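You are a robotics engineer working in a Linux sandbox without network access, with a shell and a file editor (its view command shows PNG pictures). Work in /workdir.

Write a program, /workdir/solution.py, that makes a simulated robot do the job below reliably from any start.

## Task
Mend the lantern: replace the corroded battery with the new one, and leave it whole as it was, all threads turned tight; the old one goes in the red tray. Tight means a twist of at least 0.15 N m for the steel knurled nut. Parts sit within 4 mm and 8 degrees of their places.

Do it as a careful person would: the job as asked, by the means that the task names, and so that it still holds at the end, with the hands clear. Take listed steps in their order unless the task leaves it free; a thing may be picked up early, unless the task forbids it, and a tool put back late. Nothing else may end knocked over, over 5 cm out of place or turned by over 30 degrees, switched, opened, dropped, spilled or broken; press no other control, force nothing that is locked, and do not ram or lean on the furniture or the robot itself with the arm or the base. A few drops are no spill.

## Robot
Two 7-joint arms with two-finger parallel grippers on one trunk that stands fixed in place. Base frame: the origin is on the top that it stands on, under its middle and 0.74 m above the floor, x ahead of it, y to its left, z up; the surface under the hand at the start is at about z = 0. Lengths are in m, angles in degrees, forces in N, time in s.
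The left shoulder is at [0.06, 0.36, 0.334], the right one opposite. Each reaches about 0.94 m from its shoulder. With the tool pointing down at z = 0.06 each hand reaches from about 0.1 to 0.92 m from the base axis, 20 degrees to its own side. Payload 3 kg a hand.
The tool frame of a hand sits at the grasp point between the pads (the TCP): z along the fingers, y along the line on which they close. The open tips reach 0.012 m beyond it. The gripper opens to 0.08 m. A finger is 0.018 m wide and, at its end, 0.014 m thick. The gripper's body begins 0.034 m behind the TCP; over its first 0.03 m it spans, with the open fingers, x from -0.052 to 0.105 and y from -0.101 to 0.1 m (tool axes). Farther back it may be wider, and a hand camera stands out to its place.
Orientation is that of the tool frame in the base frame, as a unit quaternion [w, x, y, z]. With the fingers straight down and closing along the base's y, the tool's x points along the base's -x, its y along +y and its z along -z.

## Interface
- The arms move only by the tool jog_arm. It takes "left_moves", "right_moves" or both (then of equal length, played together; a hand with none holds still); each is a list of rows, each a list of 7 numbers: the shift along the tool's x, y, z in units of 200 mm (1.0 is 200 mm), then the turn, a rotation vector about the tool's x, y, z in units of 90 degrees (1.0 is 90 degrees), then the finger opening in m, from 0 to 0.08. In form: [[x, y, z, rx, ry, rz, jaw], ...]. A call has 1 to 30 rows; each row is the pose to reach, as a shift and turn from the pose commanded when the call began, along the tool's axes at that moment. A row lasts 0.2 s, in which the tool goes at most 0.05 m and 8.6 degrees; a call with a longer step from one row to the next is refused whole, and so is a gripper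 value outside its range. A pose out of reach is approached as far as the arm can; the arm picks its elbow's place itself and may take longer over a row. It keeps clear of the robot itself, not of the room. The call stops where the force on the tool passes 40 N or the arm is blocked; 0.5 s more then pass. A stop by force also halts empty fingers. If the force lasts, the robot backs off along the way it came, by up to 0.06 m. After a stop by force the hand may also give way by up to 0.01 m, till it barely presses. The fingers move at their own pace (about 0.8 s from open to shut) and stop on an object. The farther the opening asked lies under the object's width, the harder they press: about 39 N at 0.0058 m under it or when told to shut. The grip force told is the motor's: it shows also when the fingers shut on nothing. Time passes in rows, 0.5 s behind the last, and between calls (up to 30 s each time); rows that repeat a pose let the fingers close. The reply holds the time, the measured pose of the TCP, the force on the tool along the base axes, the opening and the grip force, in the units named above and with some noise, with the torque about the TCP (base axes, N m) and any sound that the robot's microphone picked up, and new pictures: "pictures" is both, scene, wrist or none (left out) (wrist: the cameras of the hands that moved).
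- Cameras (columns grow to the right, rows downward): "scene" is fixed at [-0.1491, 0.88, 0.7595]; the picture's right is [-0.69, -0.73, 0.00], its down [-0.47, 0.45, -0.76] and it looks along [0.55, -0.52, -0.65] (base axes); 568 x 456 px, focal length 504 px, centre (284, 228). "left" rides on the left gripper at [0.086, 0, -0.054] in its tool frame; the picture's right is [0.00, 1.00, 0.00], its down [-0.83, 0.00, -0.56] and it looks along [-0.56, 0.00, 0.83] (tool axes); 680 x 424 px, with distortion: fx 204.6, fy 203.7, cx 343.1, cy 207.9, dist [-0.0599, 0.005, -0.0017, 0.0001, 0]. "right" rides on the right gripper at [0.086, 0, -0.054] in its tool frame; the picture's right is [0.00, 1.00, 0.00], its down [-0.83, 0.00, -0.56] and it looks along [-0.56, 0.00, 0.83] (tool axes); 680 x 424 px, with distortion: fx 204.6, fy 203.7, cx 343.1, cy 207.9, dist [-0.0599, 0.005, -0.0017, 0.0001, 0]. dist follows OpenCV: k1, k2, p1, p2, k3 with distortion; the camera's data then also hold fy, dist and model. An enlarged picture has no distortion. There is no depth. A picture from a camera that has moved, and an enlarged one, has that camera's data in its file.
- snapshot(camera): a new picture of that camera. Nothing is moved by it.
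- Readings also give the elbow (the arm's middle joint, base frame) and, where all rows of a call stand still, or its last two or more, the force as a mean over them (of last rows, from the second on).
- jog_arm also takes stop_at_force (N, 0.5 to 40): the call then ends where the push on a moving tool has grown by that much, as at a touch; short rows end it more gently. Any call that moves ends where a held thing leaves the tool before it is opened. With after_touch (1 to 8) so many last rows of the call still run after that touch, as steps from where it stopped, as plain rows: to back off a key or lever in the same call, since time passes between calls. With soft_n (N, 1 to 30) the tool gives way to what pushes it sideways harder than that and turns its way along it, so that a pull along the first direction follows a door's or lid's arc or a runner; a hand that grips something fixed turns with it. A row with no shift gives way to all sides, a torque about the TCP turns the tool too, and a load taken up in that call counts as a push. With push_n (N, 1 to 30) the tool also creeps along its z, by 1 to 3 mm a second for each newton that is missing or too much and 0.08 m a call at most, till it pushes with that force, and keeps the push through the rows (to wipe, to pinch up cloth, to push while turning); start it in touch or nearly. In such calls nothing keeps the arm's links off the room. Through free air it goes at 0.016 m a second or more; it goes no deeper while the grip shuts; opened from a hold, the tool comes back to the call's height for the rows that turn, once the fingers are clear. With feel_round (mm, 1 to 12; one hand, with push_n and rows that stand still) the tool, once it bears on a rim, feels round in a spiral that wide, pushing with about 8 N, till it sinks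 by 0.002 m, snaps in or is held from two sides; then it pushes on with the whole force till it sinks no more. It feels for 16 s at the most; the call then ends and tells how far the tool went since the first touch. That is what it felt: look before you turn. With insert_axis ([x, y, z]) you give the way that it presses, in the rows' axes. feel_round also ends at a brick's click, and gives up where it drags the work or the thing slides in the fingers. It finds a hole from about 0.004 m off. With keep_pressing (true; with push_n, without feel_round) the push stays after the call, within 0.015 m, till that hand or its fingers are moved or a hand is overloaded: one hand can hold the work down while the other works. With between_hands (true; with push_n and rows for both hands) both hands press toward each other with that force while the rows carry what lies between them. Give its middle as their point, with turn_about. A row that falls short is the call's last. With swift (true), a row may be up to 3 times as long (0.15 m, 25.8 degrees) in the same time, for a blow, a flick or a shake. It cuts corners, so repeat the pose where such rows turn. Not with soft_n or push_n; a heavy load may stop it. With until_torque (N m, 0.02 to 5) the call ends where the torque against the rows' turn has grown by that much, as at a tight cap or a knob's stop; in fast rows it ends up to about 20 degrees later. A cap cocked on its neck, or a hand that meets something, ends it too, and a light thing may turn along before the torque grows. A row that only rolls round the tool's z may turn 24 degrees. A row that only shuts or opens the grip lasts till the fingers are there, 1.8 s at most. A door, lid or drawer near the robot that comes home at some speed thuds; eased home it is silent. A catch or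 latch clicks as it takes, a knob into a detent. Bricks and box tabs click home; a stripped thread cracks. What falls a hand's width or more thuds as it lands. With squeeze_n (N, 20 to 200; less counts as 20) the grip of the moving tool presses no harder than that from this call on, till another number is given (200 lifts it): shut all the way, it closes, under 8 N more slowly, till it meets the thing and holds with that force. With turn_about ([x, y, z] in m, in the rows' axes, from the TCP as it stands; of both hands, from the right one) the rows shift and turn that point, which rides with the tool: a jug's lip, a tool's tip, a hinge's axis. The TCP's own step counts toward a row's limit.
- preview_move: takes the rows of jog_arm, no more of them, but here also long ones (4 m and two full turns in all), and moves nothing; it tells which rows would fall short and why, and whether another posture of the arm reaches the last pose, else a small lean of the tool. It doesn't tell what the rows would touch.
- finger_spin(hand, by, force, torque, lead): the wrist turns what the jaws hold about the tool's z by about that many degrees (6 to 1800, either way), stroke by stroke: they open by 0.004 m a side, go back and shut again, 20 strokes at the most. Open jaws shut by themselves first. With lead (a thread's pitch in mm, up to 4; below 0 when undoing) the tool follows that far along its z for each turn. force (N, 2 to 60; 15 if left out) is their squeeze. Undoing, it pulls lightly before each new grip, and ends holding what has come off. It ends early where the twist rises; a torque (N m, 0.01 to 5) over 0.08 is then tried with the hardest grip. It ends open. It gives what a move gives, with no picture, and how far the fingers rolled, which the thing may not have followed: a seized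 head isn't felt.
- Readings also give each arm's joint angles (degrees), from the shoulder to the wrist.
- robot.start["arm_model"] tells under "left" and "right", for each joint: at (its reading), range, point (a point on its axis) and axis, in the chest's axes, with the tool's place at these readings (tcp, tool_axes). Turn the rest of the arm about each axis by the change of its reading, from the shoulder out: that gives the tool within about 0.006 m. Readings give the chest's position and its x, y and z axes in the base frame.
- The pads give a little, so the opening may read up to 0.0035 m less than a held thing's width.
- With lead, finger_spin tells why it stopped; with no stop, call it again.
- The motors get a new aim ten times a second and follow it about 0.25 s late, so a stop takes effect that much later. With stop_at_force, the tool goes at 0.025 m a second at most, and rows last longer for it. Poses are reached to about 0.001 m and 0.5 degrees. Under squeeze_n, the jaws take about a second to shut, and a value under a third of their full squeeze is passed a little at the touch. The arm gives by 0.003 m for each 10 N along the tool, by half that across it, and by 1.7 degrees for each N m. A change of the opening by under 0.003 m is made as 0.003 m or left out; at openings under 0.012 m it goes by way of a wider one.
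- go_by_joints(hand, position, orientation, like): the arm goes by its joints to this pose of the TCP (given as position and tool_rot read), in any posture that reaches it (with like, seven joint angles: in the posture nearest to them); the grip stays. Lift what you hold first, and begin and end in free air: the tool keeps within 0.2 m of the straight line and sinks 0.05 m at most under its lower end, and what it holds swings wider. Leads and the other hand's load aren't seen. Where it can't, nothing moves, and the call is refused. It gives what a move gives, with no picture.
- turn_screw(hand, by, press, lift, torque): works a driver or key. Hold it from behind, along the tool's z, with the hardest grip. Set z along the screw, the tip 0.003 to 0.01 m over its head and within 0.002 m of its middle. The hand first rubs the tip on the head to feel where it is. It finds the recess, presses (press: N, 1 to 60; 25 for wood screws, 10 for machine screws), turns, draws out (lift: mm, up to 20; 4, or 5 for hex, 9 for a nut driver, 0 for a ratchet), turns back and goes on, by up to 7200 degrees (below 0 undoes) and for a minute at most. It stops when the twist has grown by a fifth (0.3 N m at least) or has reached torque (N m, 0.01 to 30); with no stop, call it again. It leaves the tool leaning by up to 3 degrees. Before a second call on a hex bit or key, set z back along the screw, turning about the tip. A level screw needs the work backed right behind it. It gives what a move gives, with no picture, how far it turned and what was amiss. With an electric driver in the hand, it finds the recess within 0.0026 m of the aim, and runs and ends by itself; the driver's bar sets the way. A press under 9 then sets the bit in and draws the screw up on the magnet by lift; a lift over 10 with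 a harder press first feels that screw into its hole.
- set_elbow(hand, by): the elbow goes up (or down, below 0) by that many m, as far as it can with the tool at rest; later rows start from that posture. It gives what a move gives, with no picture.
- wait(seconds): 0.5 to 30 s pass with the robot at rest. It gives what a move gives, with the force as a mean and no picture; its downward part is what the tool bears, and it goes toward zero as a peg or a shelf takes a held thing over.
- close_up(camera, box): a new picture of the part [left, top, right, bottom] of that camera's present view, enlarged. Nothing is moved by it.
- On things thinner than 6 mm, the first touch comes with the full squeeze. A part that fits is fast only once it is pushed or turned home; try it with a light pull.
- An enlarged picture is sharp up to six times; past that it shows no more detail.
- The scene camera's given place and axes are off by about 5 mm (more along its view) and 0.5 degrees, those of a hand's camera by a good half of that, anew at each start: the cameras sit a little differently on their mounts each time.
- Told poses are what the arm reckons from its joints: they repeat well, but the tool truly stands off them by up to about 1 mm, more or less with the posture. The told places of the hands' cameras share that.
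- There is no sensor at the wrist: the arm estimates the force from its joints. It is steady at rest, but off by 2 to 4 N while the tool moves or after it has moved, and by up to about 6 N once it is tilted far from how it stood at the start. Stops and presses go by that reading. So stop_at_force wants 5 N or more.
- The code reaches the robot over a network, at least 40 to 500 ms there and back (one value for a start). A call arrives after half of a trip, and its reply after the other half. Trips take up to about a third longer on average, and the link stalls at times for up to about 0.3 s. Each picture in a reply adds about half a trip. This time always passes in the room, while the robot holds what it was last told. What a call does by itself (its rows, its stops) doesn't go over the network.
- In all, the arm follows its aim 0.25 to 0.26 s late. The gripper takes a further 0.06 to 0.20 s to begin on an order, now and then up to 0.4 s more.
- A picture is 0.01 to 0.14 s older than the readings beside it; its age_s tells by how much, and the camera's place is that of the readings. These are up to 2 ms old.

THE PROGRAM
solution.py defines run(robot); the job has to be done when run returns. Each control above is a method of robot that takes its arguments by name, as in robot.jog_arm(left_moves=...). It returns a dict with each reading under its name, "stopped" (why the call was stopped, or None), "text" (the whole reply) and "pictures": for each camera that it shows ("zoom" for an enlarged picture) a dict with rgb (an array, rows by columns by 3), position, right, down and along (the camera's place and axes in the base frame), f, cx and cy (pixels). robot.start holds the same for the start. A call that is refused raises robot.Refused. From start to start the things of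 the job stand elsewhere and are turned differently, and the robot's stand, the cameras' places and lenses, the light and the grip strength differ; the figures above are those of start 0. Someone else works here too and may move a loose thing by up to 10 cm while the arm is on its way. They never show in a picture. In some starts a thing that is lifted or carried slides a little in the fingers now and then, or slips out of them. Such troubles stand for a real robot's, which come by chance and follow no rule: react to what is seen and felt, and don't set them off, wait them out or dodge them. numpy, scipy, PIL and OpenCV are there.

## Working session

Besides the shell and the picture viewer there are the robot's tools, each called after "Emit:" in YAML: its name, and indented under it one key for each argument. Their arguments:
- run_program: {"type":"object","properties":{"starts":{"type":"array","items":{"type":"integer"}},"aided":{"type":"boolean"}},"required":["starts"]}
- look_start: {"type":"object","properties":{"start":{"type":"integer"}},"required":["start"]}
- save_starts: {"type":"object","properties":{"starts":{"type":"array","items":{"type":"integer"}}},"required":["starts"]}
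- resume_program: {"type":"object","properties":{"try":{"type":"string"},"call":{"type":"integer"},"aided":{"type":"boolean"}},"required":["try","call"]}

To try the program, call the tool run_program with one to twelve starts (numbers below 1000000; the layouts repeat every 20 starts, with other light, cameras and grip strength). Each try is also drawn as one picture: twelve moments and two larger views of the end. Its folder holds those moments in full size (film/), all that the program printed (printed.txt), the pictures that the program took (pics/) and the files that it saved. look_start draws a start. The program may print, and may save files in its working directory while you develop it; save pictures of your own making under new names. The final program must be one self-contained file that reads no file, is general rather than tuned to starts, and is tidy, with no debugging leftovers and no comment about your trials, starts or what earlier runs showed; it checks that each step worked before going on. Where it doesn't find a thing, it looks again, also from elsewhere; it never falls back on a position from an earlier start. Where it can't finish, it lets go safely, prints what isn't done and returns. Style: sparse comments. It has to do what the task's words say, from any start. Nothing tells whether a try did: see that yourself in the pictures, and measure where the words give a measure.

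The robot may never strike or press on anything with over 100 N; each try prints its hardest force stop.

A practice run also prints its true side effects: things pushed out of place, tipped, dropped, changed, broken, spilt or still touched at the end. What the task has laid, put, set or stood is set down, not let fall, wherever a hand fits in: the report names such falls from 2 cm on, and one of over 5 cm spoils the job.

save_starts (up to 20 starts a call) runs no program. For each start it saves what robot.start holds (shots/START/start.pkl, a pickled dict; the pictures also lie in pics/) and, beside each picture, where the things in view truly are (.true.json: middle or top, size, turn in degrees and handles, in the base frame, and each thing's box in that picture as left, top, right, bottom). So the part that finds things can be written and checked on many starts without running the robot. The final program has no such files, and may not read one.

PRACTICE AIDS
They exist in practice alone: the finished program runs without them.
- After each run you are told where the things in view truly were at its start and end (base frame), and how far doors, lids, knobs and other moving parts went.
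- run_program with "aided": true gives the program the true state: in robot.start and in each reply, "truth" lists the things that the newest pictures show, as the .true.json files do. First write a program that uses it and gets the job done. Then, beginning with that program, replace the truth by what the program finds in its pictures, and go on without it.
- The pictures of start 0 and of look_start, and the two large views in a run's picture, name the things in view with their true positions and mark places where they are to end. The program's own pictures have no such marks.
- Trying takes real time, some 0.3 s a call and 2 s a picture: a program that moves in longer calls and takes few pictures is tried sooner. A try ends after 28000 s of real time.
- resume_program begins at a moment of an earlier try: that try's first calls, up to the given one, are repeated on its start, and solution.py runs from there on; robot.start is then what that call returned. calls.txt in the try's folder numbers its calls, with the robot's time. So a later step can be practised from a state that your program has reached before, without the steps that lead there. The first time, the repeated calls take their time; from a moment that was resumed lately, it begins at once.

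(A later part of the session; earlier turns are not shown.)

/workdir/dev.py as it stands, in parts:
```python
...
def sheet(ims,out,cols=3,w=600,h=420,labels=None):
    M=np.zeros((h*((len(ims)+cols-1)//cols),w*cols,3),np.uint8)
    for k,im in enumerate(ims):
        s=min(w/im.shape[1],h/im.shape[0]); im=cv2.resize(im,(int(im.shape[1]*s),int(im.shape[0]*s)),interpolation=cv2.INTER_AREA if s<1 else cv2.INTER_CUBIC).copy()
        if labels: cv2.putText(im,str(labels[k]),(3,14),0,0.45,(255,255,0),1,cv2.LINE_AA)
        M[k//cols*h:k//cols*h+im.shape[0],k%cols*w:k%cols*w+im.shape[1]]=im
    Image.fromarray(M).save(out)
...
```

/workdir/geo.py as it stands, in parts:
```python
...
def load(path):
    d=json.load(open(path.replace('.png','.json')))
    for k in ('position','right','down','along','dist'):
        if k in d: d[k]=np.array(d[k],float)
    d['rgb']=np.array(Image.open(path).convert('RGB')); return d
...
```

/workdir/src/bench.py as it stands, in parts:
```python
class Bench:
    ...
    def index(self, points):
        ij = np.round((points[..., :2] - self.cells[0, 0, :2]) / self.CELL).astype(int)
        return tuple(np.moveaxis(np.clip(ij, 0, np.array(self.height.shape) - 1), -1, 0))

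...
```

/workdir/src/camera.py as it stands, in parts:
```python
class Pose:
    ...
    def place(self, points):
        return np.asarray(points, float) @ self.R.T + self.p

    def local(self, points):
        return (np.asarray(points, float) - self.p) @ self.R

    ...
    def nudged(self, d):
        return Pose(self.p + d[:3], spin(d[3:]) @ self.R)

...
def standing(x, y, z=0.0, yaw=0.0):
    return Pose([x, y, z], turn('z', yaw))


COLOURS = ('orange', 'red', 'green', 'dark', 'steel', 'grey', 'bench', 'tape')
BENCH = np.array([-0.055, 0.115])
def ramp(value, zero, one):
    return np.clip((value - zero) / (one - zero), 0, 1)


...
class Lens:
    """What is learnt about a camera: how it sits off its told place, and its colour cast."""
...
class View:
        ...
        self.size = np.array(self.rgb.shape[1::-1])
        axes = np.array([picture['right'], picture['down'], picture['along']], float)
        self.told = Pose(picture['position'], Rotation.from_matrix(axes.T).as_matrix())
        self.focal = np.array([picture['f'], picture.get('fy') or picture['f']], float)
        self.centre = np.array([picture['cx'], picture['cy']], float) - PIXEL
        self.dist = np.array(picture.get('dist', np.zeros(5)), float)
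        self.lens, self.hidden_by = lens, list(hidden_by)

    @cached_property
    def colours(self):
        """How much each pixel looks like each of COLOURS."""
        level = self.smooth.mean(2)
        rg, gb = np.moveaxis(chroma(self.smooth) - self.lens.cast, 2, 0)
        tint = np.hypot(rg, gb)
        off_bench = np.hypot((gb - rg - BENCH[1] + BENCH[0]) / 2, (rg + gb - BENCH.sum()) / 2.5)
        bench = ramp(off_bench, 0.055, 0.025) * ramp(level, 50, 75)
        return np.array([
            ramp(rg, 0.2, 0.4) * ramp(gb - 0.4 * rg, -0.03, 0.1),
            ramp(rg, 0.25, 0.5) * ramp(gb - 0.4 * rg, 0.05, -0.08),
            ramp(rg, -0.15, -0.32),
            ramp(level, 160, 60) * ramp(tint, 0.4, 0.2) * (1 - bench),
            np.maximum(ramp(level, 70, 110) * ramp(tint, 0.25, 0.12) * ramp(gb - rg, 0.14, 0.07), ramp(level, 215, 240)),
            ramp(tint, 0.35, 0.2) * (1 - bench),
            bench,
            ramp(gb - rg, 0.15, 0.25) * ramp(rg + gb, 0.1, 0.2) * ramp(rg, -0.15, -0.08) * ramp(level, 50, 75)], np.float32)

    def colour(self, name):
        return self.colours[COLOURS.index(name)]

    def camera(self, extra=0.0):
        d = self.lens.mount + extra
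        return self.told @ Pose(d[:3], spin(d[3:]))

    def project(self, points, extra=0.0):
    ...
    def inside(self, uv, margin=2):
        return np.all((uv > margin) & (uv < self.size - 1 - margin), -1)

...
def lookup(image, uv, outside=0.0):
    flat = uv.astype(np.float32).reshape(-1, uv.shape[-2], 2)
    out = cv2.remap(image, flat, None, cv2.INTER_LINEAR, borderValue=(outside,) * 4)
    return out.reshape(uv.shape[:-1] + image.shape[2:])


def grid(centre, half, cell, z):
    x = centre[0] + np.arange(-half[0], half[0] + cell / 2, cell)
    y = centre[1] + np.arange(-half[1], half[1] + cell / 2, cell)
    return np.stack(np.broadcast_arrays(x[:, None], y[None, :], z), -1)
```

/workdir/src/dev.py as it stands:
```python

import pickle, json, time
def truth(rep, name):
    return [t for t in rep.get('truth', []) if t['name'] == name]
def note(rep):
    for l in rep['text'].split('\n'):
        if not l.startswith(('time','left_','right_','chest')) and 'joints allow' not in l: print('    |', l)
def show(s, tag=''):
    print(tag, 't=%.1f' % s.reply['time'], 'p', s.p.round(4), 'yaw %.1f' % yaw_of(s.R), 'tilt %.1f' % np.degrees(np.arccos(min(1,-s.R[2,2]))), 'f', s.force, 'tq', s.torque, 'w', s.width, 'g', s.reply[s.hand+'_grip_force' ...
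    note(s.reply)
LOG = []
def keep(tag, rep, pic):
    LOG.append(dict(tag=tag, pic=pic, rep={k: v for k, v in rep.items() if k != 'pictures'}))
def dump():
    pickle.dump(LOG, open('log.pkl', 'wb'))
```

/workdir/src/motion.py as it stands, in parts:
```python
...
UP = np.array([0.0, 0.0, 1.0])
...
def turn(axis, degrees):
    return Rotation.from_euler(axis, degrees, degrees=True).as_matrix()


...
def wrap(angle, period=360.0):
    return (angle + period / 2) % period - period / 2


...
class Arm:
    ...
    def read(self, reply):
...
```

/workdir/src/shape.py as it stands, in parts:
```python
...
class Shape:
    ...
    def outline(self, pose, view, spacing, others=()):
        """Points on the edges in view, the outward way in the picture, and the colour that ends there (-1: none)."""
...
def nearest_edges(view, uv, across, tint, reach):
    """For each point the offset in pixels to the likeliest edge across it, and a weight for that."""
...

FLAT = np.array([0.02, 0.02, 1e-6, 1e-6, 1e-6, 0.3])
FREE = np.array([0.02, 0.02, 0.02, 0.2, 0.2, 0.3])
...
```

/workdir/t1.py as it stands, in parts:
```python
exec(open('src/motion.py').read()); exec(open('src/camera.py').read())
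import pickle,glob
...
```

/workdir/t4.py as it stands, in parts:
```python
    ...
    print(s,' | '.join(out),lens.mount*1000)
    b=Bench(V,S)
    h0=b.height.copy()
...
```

View /workdir/v/m.png

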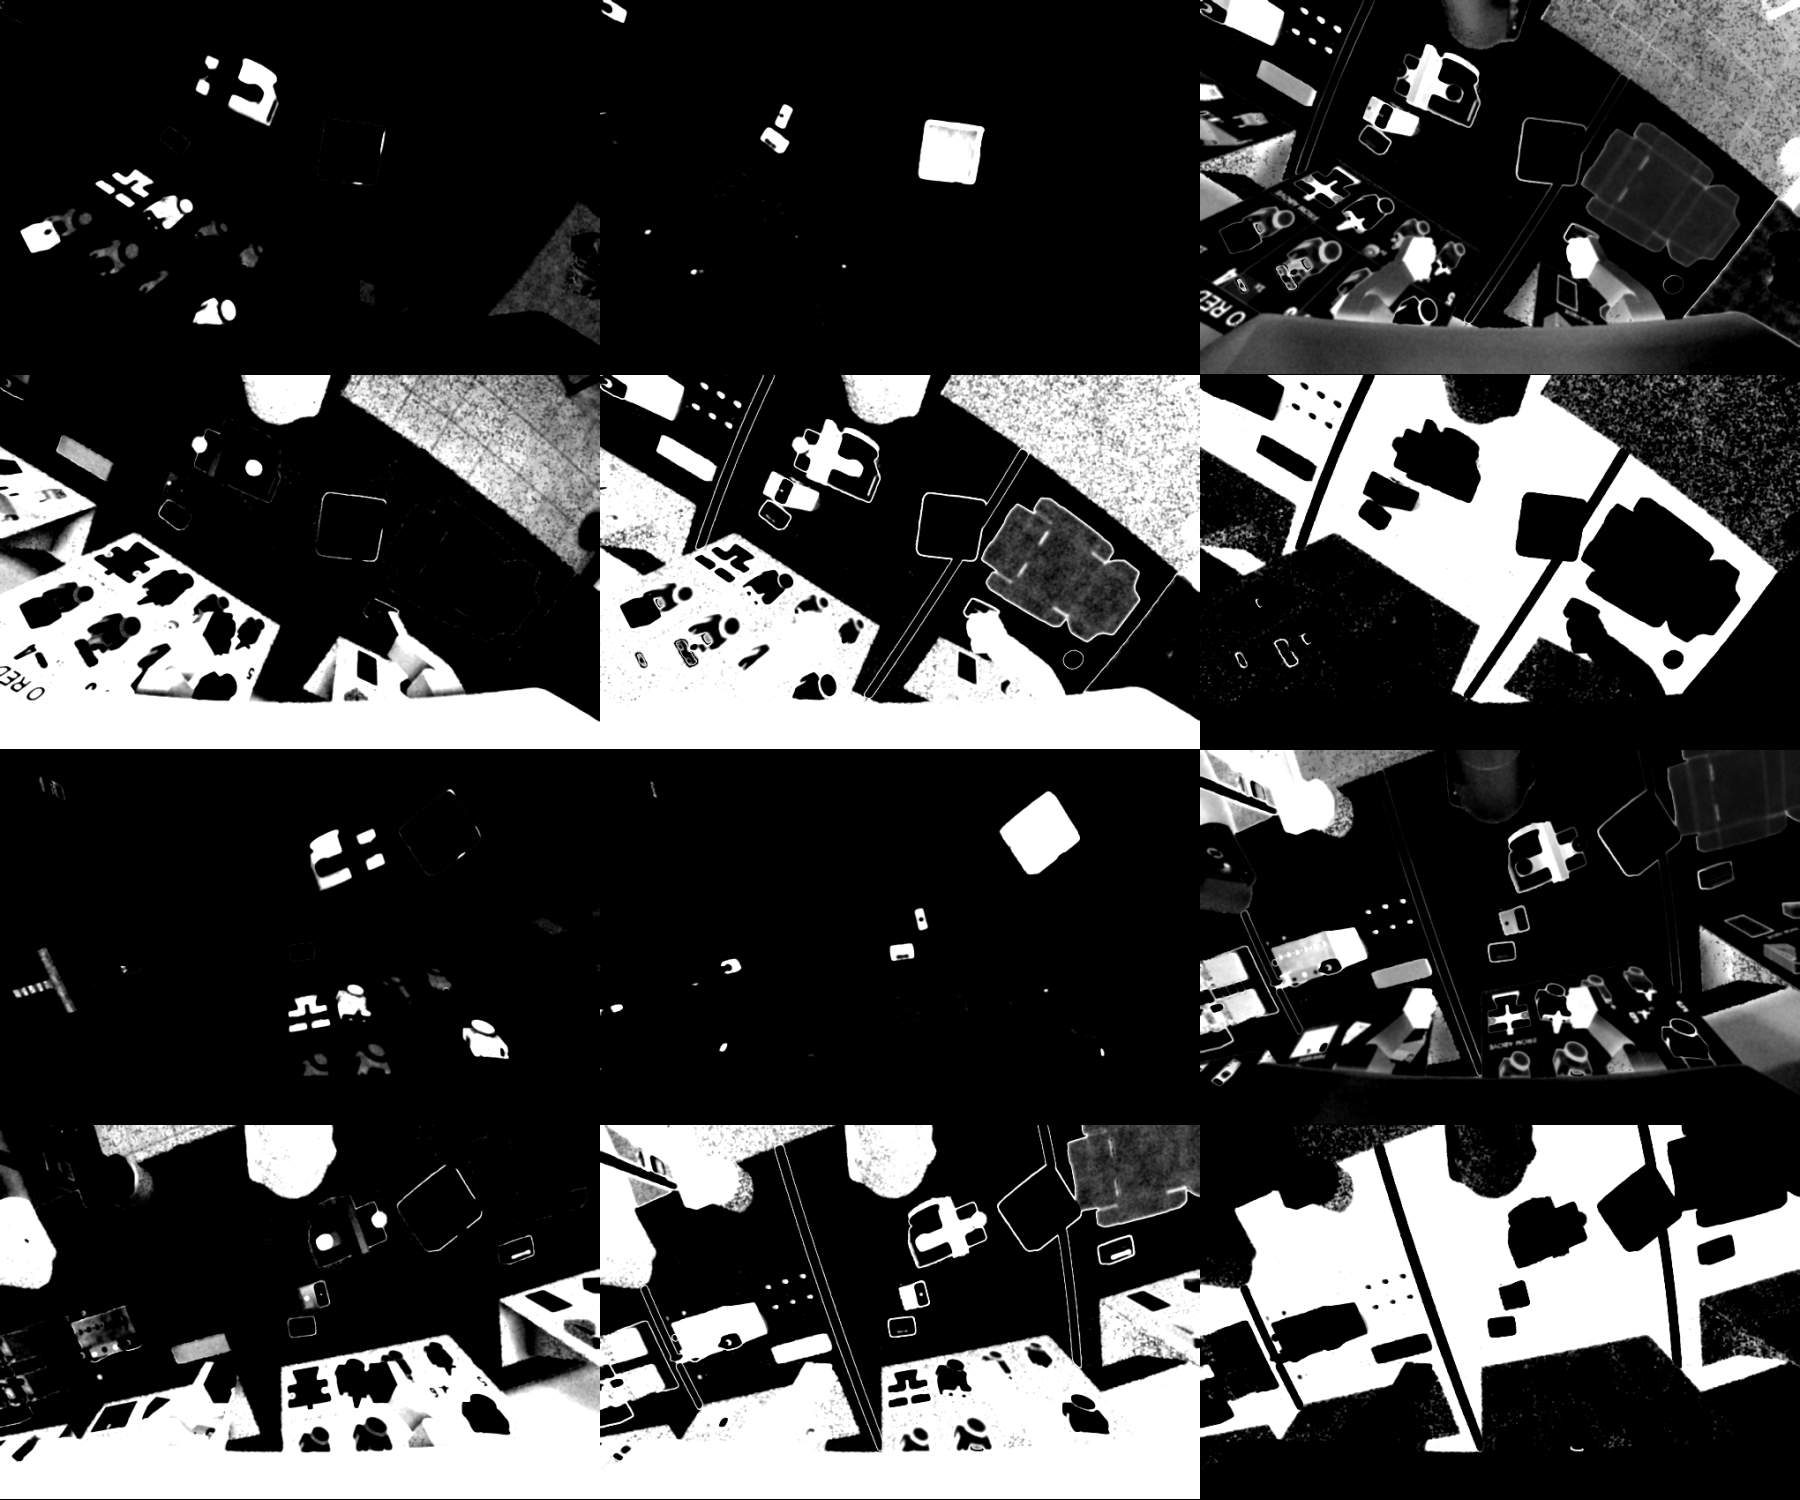

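```bash
cd /workdir && cp -r src src_v0 && python3 - <<'E'
import re
p='src/camera.py'; s=open(p).read()
s=s.replace("COLOURS = ('orange', 'red', 'green', 'dark', 'steel', 'grey', 'bench', 'tape')","COLOURS = ('green', 'orange', 'red', 'dark', 'steel', 'grey', 'bench', 'tape')")
s=s.replace("""            ramp(rg, 0.2, 0.4) * ramp(gb - 0.4 * rg, -0.03, 0.1),
            ramp(rg, 0.25, 0.5) * ramp(gb - 0.4 * rg, 0.05, -0.08),
            ramp(rg, -0.15, -0.32),
""","""            ramp(rg, -0.15, -0.32),
            ramp(rg, 0.2, 0.4) * ramp(gb - 0.4 * rg, -0.03, 0.1),
            ramp(rg, 0.25, 0.5) * ramp(gb - 0.4 * rg, 0.05, -0.08),
""")
open(p,'w').write(s)
p='src/shape.py'; s=open(p).read()
a=s.index('FLAT = np.array'); 
s=s[:a]+'''FLAT = np.diag([0.02, 0.02, 0, 0, 0, 0.3])
FREE = np.diag([0.02, 0.02, 0.02, 0.2, 0.2, 0.3])
MOUNT = np.array([0.003, 0.003, 0.003, 0.006, 0.006, 0.006])


def fit(shape, pose, views, doubt=FLAT, others=(), reach=0.004, calibrate=False):
    """Move the pose till the shape's edges lie on the pictures'; returns it and the share that do."""
    moved, share, lens = np.zeros(6), 0.0, views[0].lens
    for stage in (1, 1, 0.7, 0.5, 0.35, 0.25, 0.15, 0.1, 0, 0):
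        H, g = np.eye(12), -np.concatenate([moved, lens.mount / MOUNT * calibrate])
        hits, total = 0.0, 1e-9
        for view in views:
            scale = view.focal[0] / np.linalg.norm(pose.place(shape.corners.mean(0)) - view.camera().p)
            span = int(np.clip(reach * stage * scale, 2, 30))
            points, across, tint = shape.outline(pose, view, 3, others)
            if len(points) < 5:
                continue
            uv = view.project(points)
            offset, worth = nearest_edges(view, uv, across, tint, span)
            shifts = [view.project(pose.nudged(d * 1e-3).place(pose.local(points))) for d in doubt.T]
            shifts += [view.project(points, d * 1e-3) for d in np.diag(MOUNT)] if calibrate else [uv] * 6
            J = np.sum((np.array(shifts) - uv) * across, 2).T * 1e3
            weight = worth / (1 + (offset / (0.35 * span)) ** 2) / span
            H += J.T @ (J * weight[:, None])
            g += J.T @ (offset * weight)
            hits += np.sum((worth > 0) & (np.abs(offset) < max(1.0, 0.0003 * scale)))
            total += len(points)
        step = np.linalg.solve(H, g)
        pose, moved, share = pose.nudged(doubt @ step[:6]), moved + step[:6], hits / total
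        lens.mount += step[6:] * MOUNT
    return pose, share


def likeness(shape, R, places, views):
    """How well the colours seen agree with the shape standing at each of the places."""
    points, tint, beside = shape.from_above
    kinds, counts = np.unique(tint, return_counts=True)
    scores, weights = [], []
    for view in views:
        uv = view.project(places[:, None] + points @ R.T)
        shares = [lookup(view.colours[k], uv[:, tint == k]).mean(1) for k in kinds]
        around = lookup(view.colours[kinds[0]], view.project(places[:, None] + beside @ R.T)).mean(1)
        inner = np.exp(np.average(np.log(np.array(shares) + 0.05), 0, np.sqrt(counts)))
        scores.append(inner * (1 - 0.8 * around))
        weights.append(view.inside(uv).mean(1) ** 2)
    return np.sum(np.multiply(scores, weights), 0) / (np.sum(weights, 0) + 0.3)


def search(shape, views, centre, half, z=0.0, others=(), period=360, tries=4):
    """The best fit of the shape standing within half of the centre, and the share of its edges found."""
    points, tint, _ = shape.from_above
    cell = min(np.ptp(points[:, :2], axis=0).min() / 6, 0.008)
    places = grid(centre, half, cell, z)
    key = points[tint == tint.min()]
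    seen = [lookup(v.colours[tint.min()], v.project(places + UP * np.median(key[:, 2])), np.nan) for v in views]
    away = ndimage.distance_transform_edt(np.nansum(np.subtract(seen, 0.5), 0) <= 0) * cell
    places = places[away < np.hypot(*key[:, :2].T).min() + 1.5 * cell]
    yaws = np.arange(0, period, 12)
    scores = np.array([likeness(shape, turn('z', yaw), places, views) for yaw in yaws]) if len(places) else np.zeros(1)
    found = [(0.0, None, 0.0)]
    while len(found) <= tries and scores.max() > max(0.2, found[-1][0]):
        i, j = np.unravel_index(scores.argmax(), scores.shape)
        scores[np.ix_(np.abs(wrap(yaws - yaws[i], period)) < 30, np.linalg.norm(places - places[j], axis=1) < 0.02)] = 0
        pose, share = fit(shape, standing(*places[j], yaws[i]), views, others=others, reach=0.008)
        found.append((share * likeness(shape, pose.R, pose.p[None], views)[0], pose, share))
        found.sort(key=lambda f: f[0])
    return found[-1][1:]
'''
s=s.replace('''    @cached_property
    def from_above''','''    @cached_property
    def cloud(self):
        points = np.linspace(self.a, self.b, 11).reshape(-1, 3)
        points = np.vstack([points * [k, k, 1] for k in (1, 0.5, 0)])
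        return points[np.unique((points / 0.012).round(), axis=0, return_index=True)[1]]

    @cached_property
    def from_above''')
open(p,'w').write(s)
E
cat > t7.py <<'E'
exec(open('dev.py').read())
ims=[]
for s in (1,8,15):
    log=pickle.load(open(f'runs/011_start{s}/log.pkl','rb')); lens=Lens()
    V=[View(e['pic'],lens) for e in log if e['tag'] in ('A','B','C')]
    for v in V: ims.append(v.rgb.astype(np.uint8))
sheet(ims,'v/m.png',3,680,424)
E
python3 t7.py; sed -i 's/^    b=Bench(V,S)/    b=Bench(V,S)/' t4.py; python3 t4.py >/tmp/o.txt; cat /tmp/o.txt; python3 t7.py
```

```text
1 [-0.6 -0.1] -0.1 sh 0.76 lk 0.68 t 1.6 | [-0.1 -0.3] 1.0 sh 0.89 lk 0.71 t 0.5 | [-1.3 -2.4] 0.4 sh 0.60 lk 0.90 t 1.0 [ 0.7474 -1.0883 -4.7461 -0.4182  0.8166  0.3981]
2 [-0.2 -0.2] 0.0 sh 0.74 lk 0.67 t 0.9 | [-0.3 -1.5] -0.1 sh 0.98 lk 0.72 t 0.4 | [ 0.6 -2.8] -0.2 sh 0.59 lk 0.89 t 0.8 [-0.9515  1.2843  0.8064 -0.3375 -1.6713  1.5452]
5 [ 1.3 -0.4] -0.4 sh 0.83 lk 0.67 t 0.9 | [ 1.5 -2.2] -0.3 sh 0.85 lk 0.73 t 0.5 | [ 1.9 -2.3] 0.2 sh 0.62 lk 0.86 t 0.9 [-0.6828  4.8224 -3.3061 -3.7057  1.6043  1.5726]
8 [-1.2 -0.2] -0.0 sh 0.78 lk 0.59 t 1.0 | [-1.9 -0.1] 0.5 sh 0.92 lk 0.71 t 0.6 | [ 0.4 -1.8] 0.7 sh 0.62 lk 0.89 t 1.0 [-1.7608  3.0698  0.6335 -3.6406 -0.7092  4.6028]
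9 [ 0.6 -0.6] -0.0 sh 0.82 lk 0.68 t 1.1 | [ 0.2 -0.9] 0.2 sh 0.99 lk 0.62 t 0.4 | [ 1.7 -3.4] -0.2 sh 0.53 lk 0.90 t 0.8 [-1.7799  0.897  -4.3985  1.4383  3.5585 -3.9025]
14 [1.4 0.2] 0.1 sh 0.76 lk 0.69 t 0.8 | [0.7 0. ] -0.6 sh 0.93 lk 0.73 t 0.5 | [ 2.7 -0.8] 0.0 sh 0.57 lk 0.91 t 0.9 [-1.3486  0.5778  3.5576  1.625  -2.9261  1.6866]
15 [ 0.7 -0.7] -0.6 sh 0.64 lk 0.69 t 1.0 | [-0.  -1.6] -0.2 sh 0.85 lk 0.73 t 0.4 | [ 2.7 -3.6] 0.0 sh 0.55 lk 0.87 t 0.9 [2.1484 0.7693 1.3759 2.9909 3.0848 4.9621]
17 [-0.3  0.9] -0.2 sh 0.80 lk 0.70 t 1.7 | [0.1 0.2] -0.4 sh 0.89 lk 0.75 t 0.4 | [-0.7  0.5] -0.5 sh 0.68 lk 0.89 t 0.9 [-0.7624 -1.1984 -1.5638  5.7681  3.5583 -5.0103]
18 [ 0.5 -0.2] 0.0 sh 0.82 lk 0.67 t 0.7 | [ 0.5 -0.3] 0.5 sh 0.91 lk 0.72 t 0.4 | [ 1.7 -1.1] 0.1 sh 0.55 lk 0.86 t 0.9 [ 1.4755 -0.9406 -0.8147  1.7608  2.79   -3.3471]
19 [-1.   0.3] 0.0 sh 0.79 lk 0.71 t 1.2 | [-1.7 -1.1] -1.0 sh 0.87 lk 0.70 t 0.4 | [ 0.2 -1.8] -0.1 sh 0.53 lk 0.87 t 0.9 [-2.4308 -3.0052 -2.5998 -1.0392 -4.2163  2.6758]/workdir/t4.py:25: RuntimeWarning: invalid value encountered in sqrt
  im=cv2.applyColorMap(np.uint8(np.sqrt(hh/0.28)*255),cv2.COLORMAP_TURBO)[::-1,::-1,::-1]; ims.append(np.ascontiguousarray(im))
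/workdir/t4.py:25: RuntimeWarning: invalid value encountered in cast
  im=cv2.applyColorMap(np.uint8(np.sqrt(hh/0.28)*255),cv2.COLORMAP_TURBO)[::-1,::-1,::-1]; ims.append(np.ascontiguousarray(im))
```

View /workdir/v/m.png

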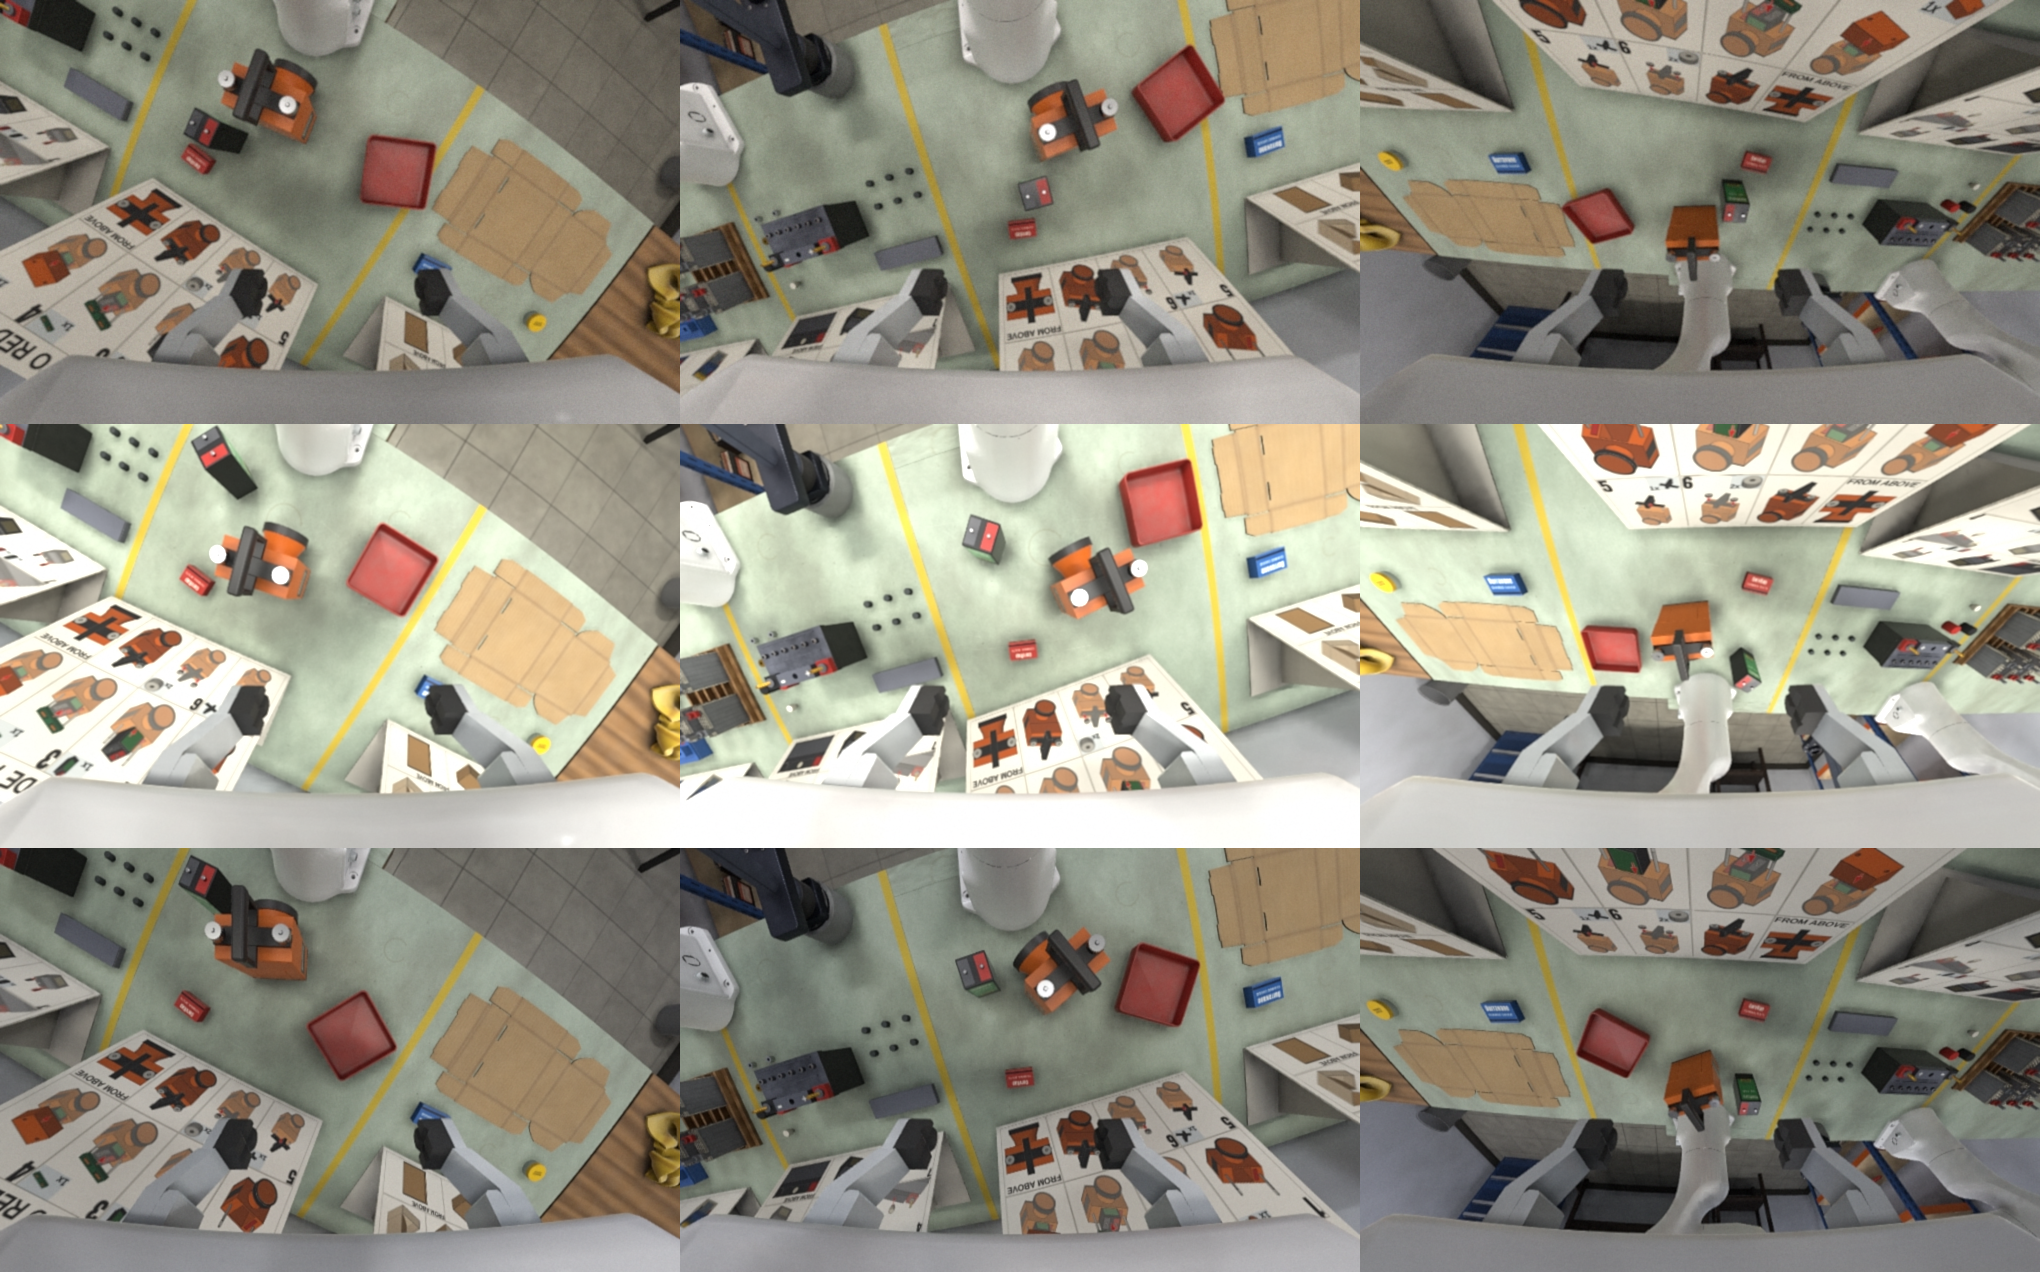

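```bash
cd /workdir && cat > src/bench.py <<'E'


class Bench:
    """Heights of all that stands on the bench, carved from where the pictures show its bare top."""
    CELL, LEVEL, LEVELS = 0.005, 0.01, 28

    def __init__(self, views, shoulder):
        self.cells = grid(shoulder[:2] + [0.3, 0.0], (0.36, 0.55), self.CELL, 0.0)
        self.height = np.full(self.cells.shape[:2], self.LEVELS * self.LEVEL, np.float32)
        bare = [cv2.medianBlur(v.colour('bench') + v.colour('tape'), 5) for v in views]
        bare = [cv2.erode(b, np.ones((3, 3))) for b in bare]
        for z in np.arange(self.LEVELS)[::-1] * self.LEVEL:
            self.height[np.max([lookup(b, v.project(self.cells + UP * z)) for b, v in zip(bare, views)], 0) > 0.55] = z
        from_column = np.linalg.norm((self.cells - shoulder)[..., :2], axis=2)
        self.height[from_column < 0.125] = self.LEVEL
        self.height[from_column < 0.075] = self.LEVELS * self.LEVEL

    def index(self, points):
        ij = np.round((points[..., :2] - self.cells[0, 0, :2]) / self.CELL).astype(int)
        return tuple(np.moveaxis(np.clip(ij, 0, np.array(self.height.shape) - 1), -1, 0))

    def cover(self, shape, pose):
        height = np.zeros_like(self.height)
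        for _, points in shape.pieces:
            corners = pose.place(points / 1000)
            piece = np.zeros_like(height)
            outline = cv2.convexHull(np.stack(self.index(corners)[::-1], -1).astype(np.int32))
            cv2.fillConvexPoly(piece, outline, float(corners[:, 2].max()))
            height = np.maximum(height, piece)
        return height

    def forget(self, shape, pose):
        """Take a known thing out of the map, with the rim that it hid."""
        cover = self.cover(shape, pose)
        self.height[ndimage.distance_transform_edt(cover == 0) * self.CELL < 0.012 + 0.1 * cover.max()] = 0

    def room(self, things):
        """A function that tells how far each point is from anything as high as itself."""
        height = np.max([self.height, *[self.cover(*thing) for thing in things]], 0)
        levels = np.arange(self.LEVELS + 3) * self.LEVEL
        gaps = np.array([cv2.distanceTransform((height <= max(z - 0.006, 0.001)).astype(np.uint8), cv2.DIST_L2, 5)
                         for z in levels]).clip(0, 40) * self.CELL - self.CELL / 2

        def gap(points):
            level = np.clip(points[..., 2] / self.LEVEL, 0, len(levels) - 1).astype(int)
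            return gaps[(level, *self.index(points))].min(-1)
        return gap
E
python3 t4.py > /tmp/o.txt
```

```text
(no output)
```

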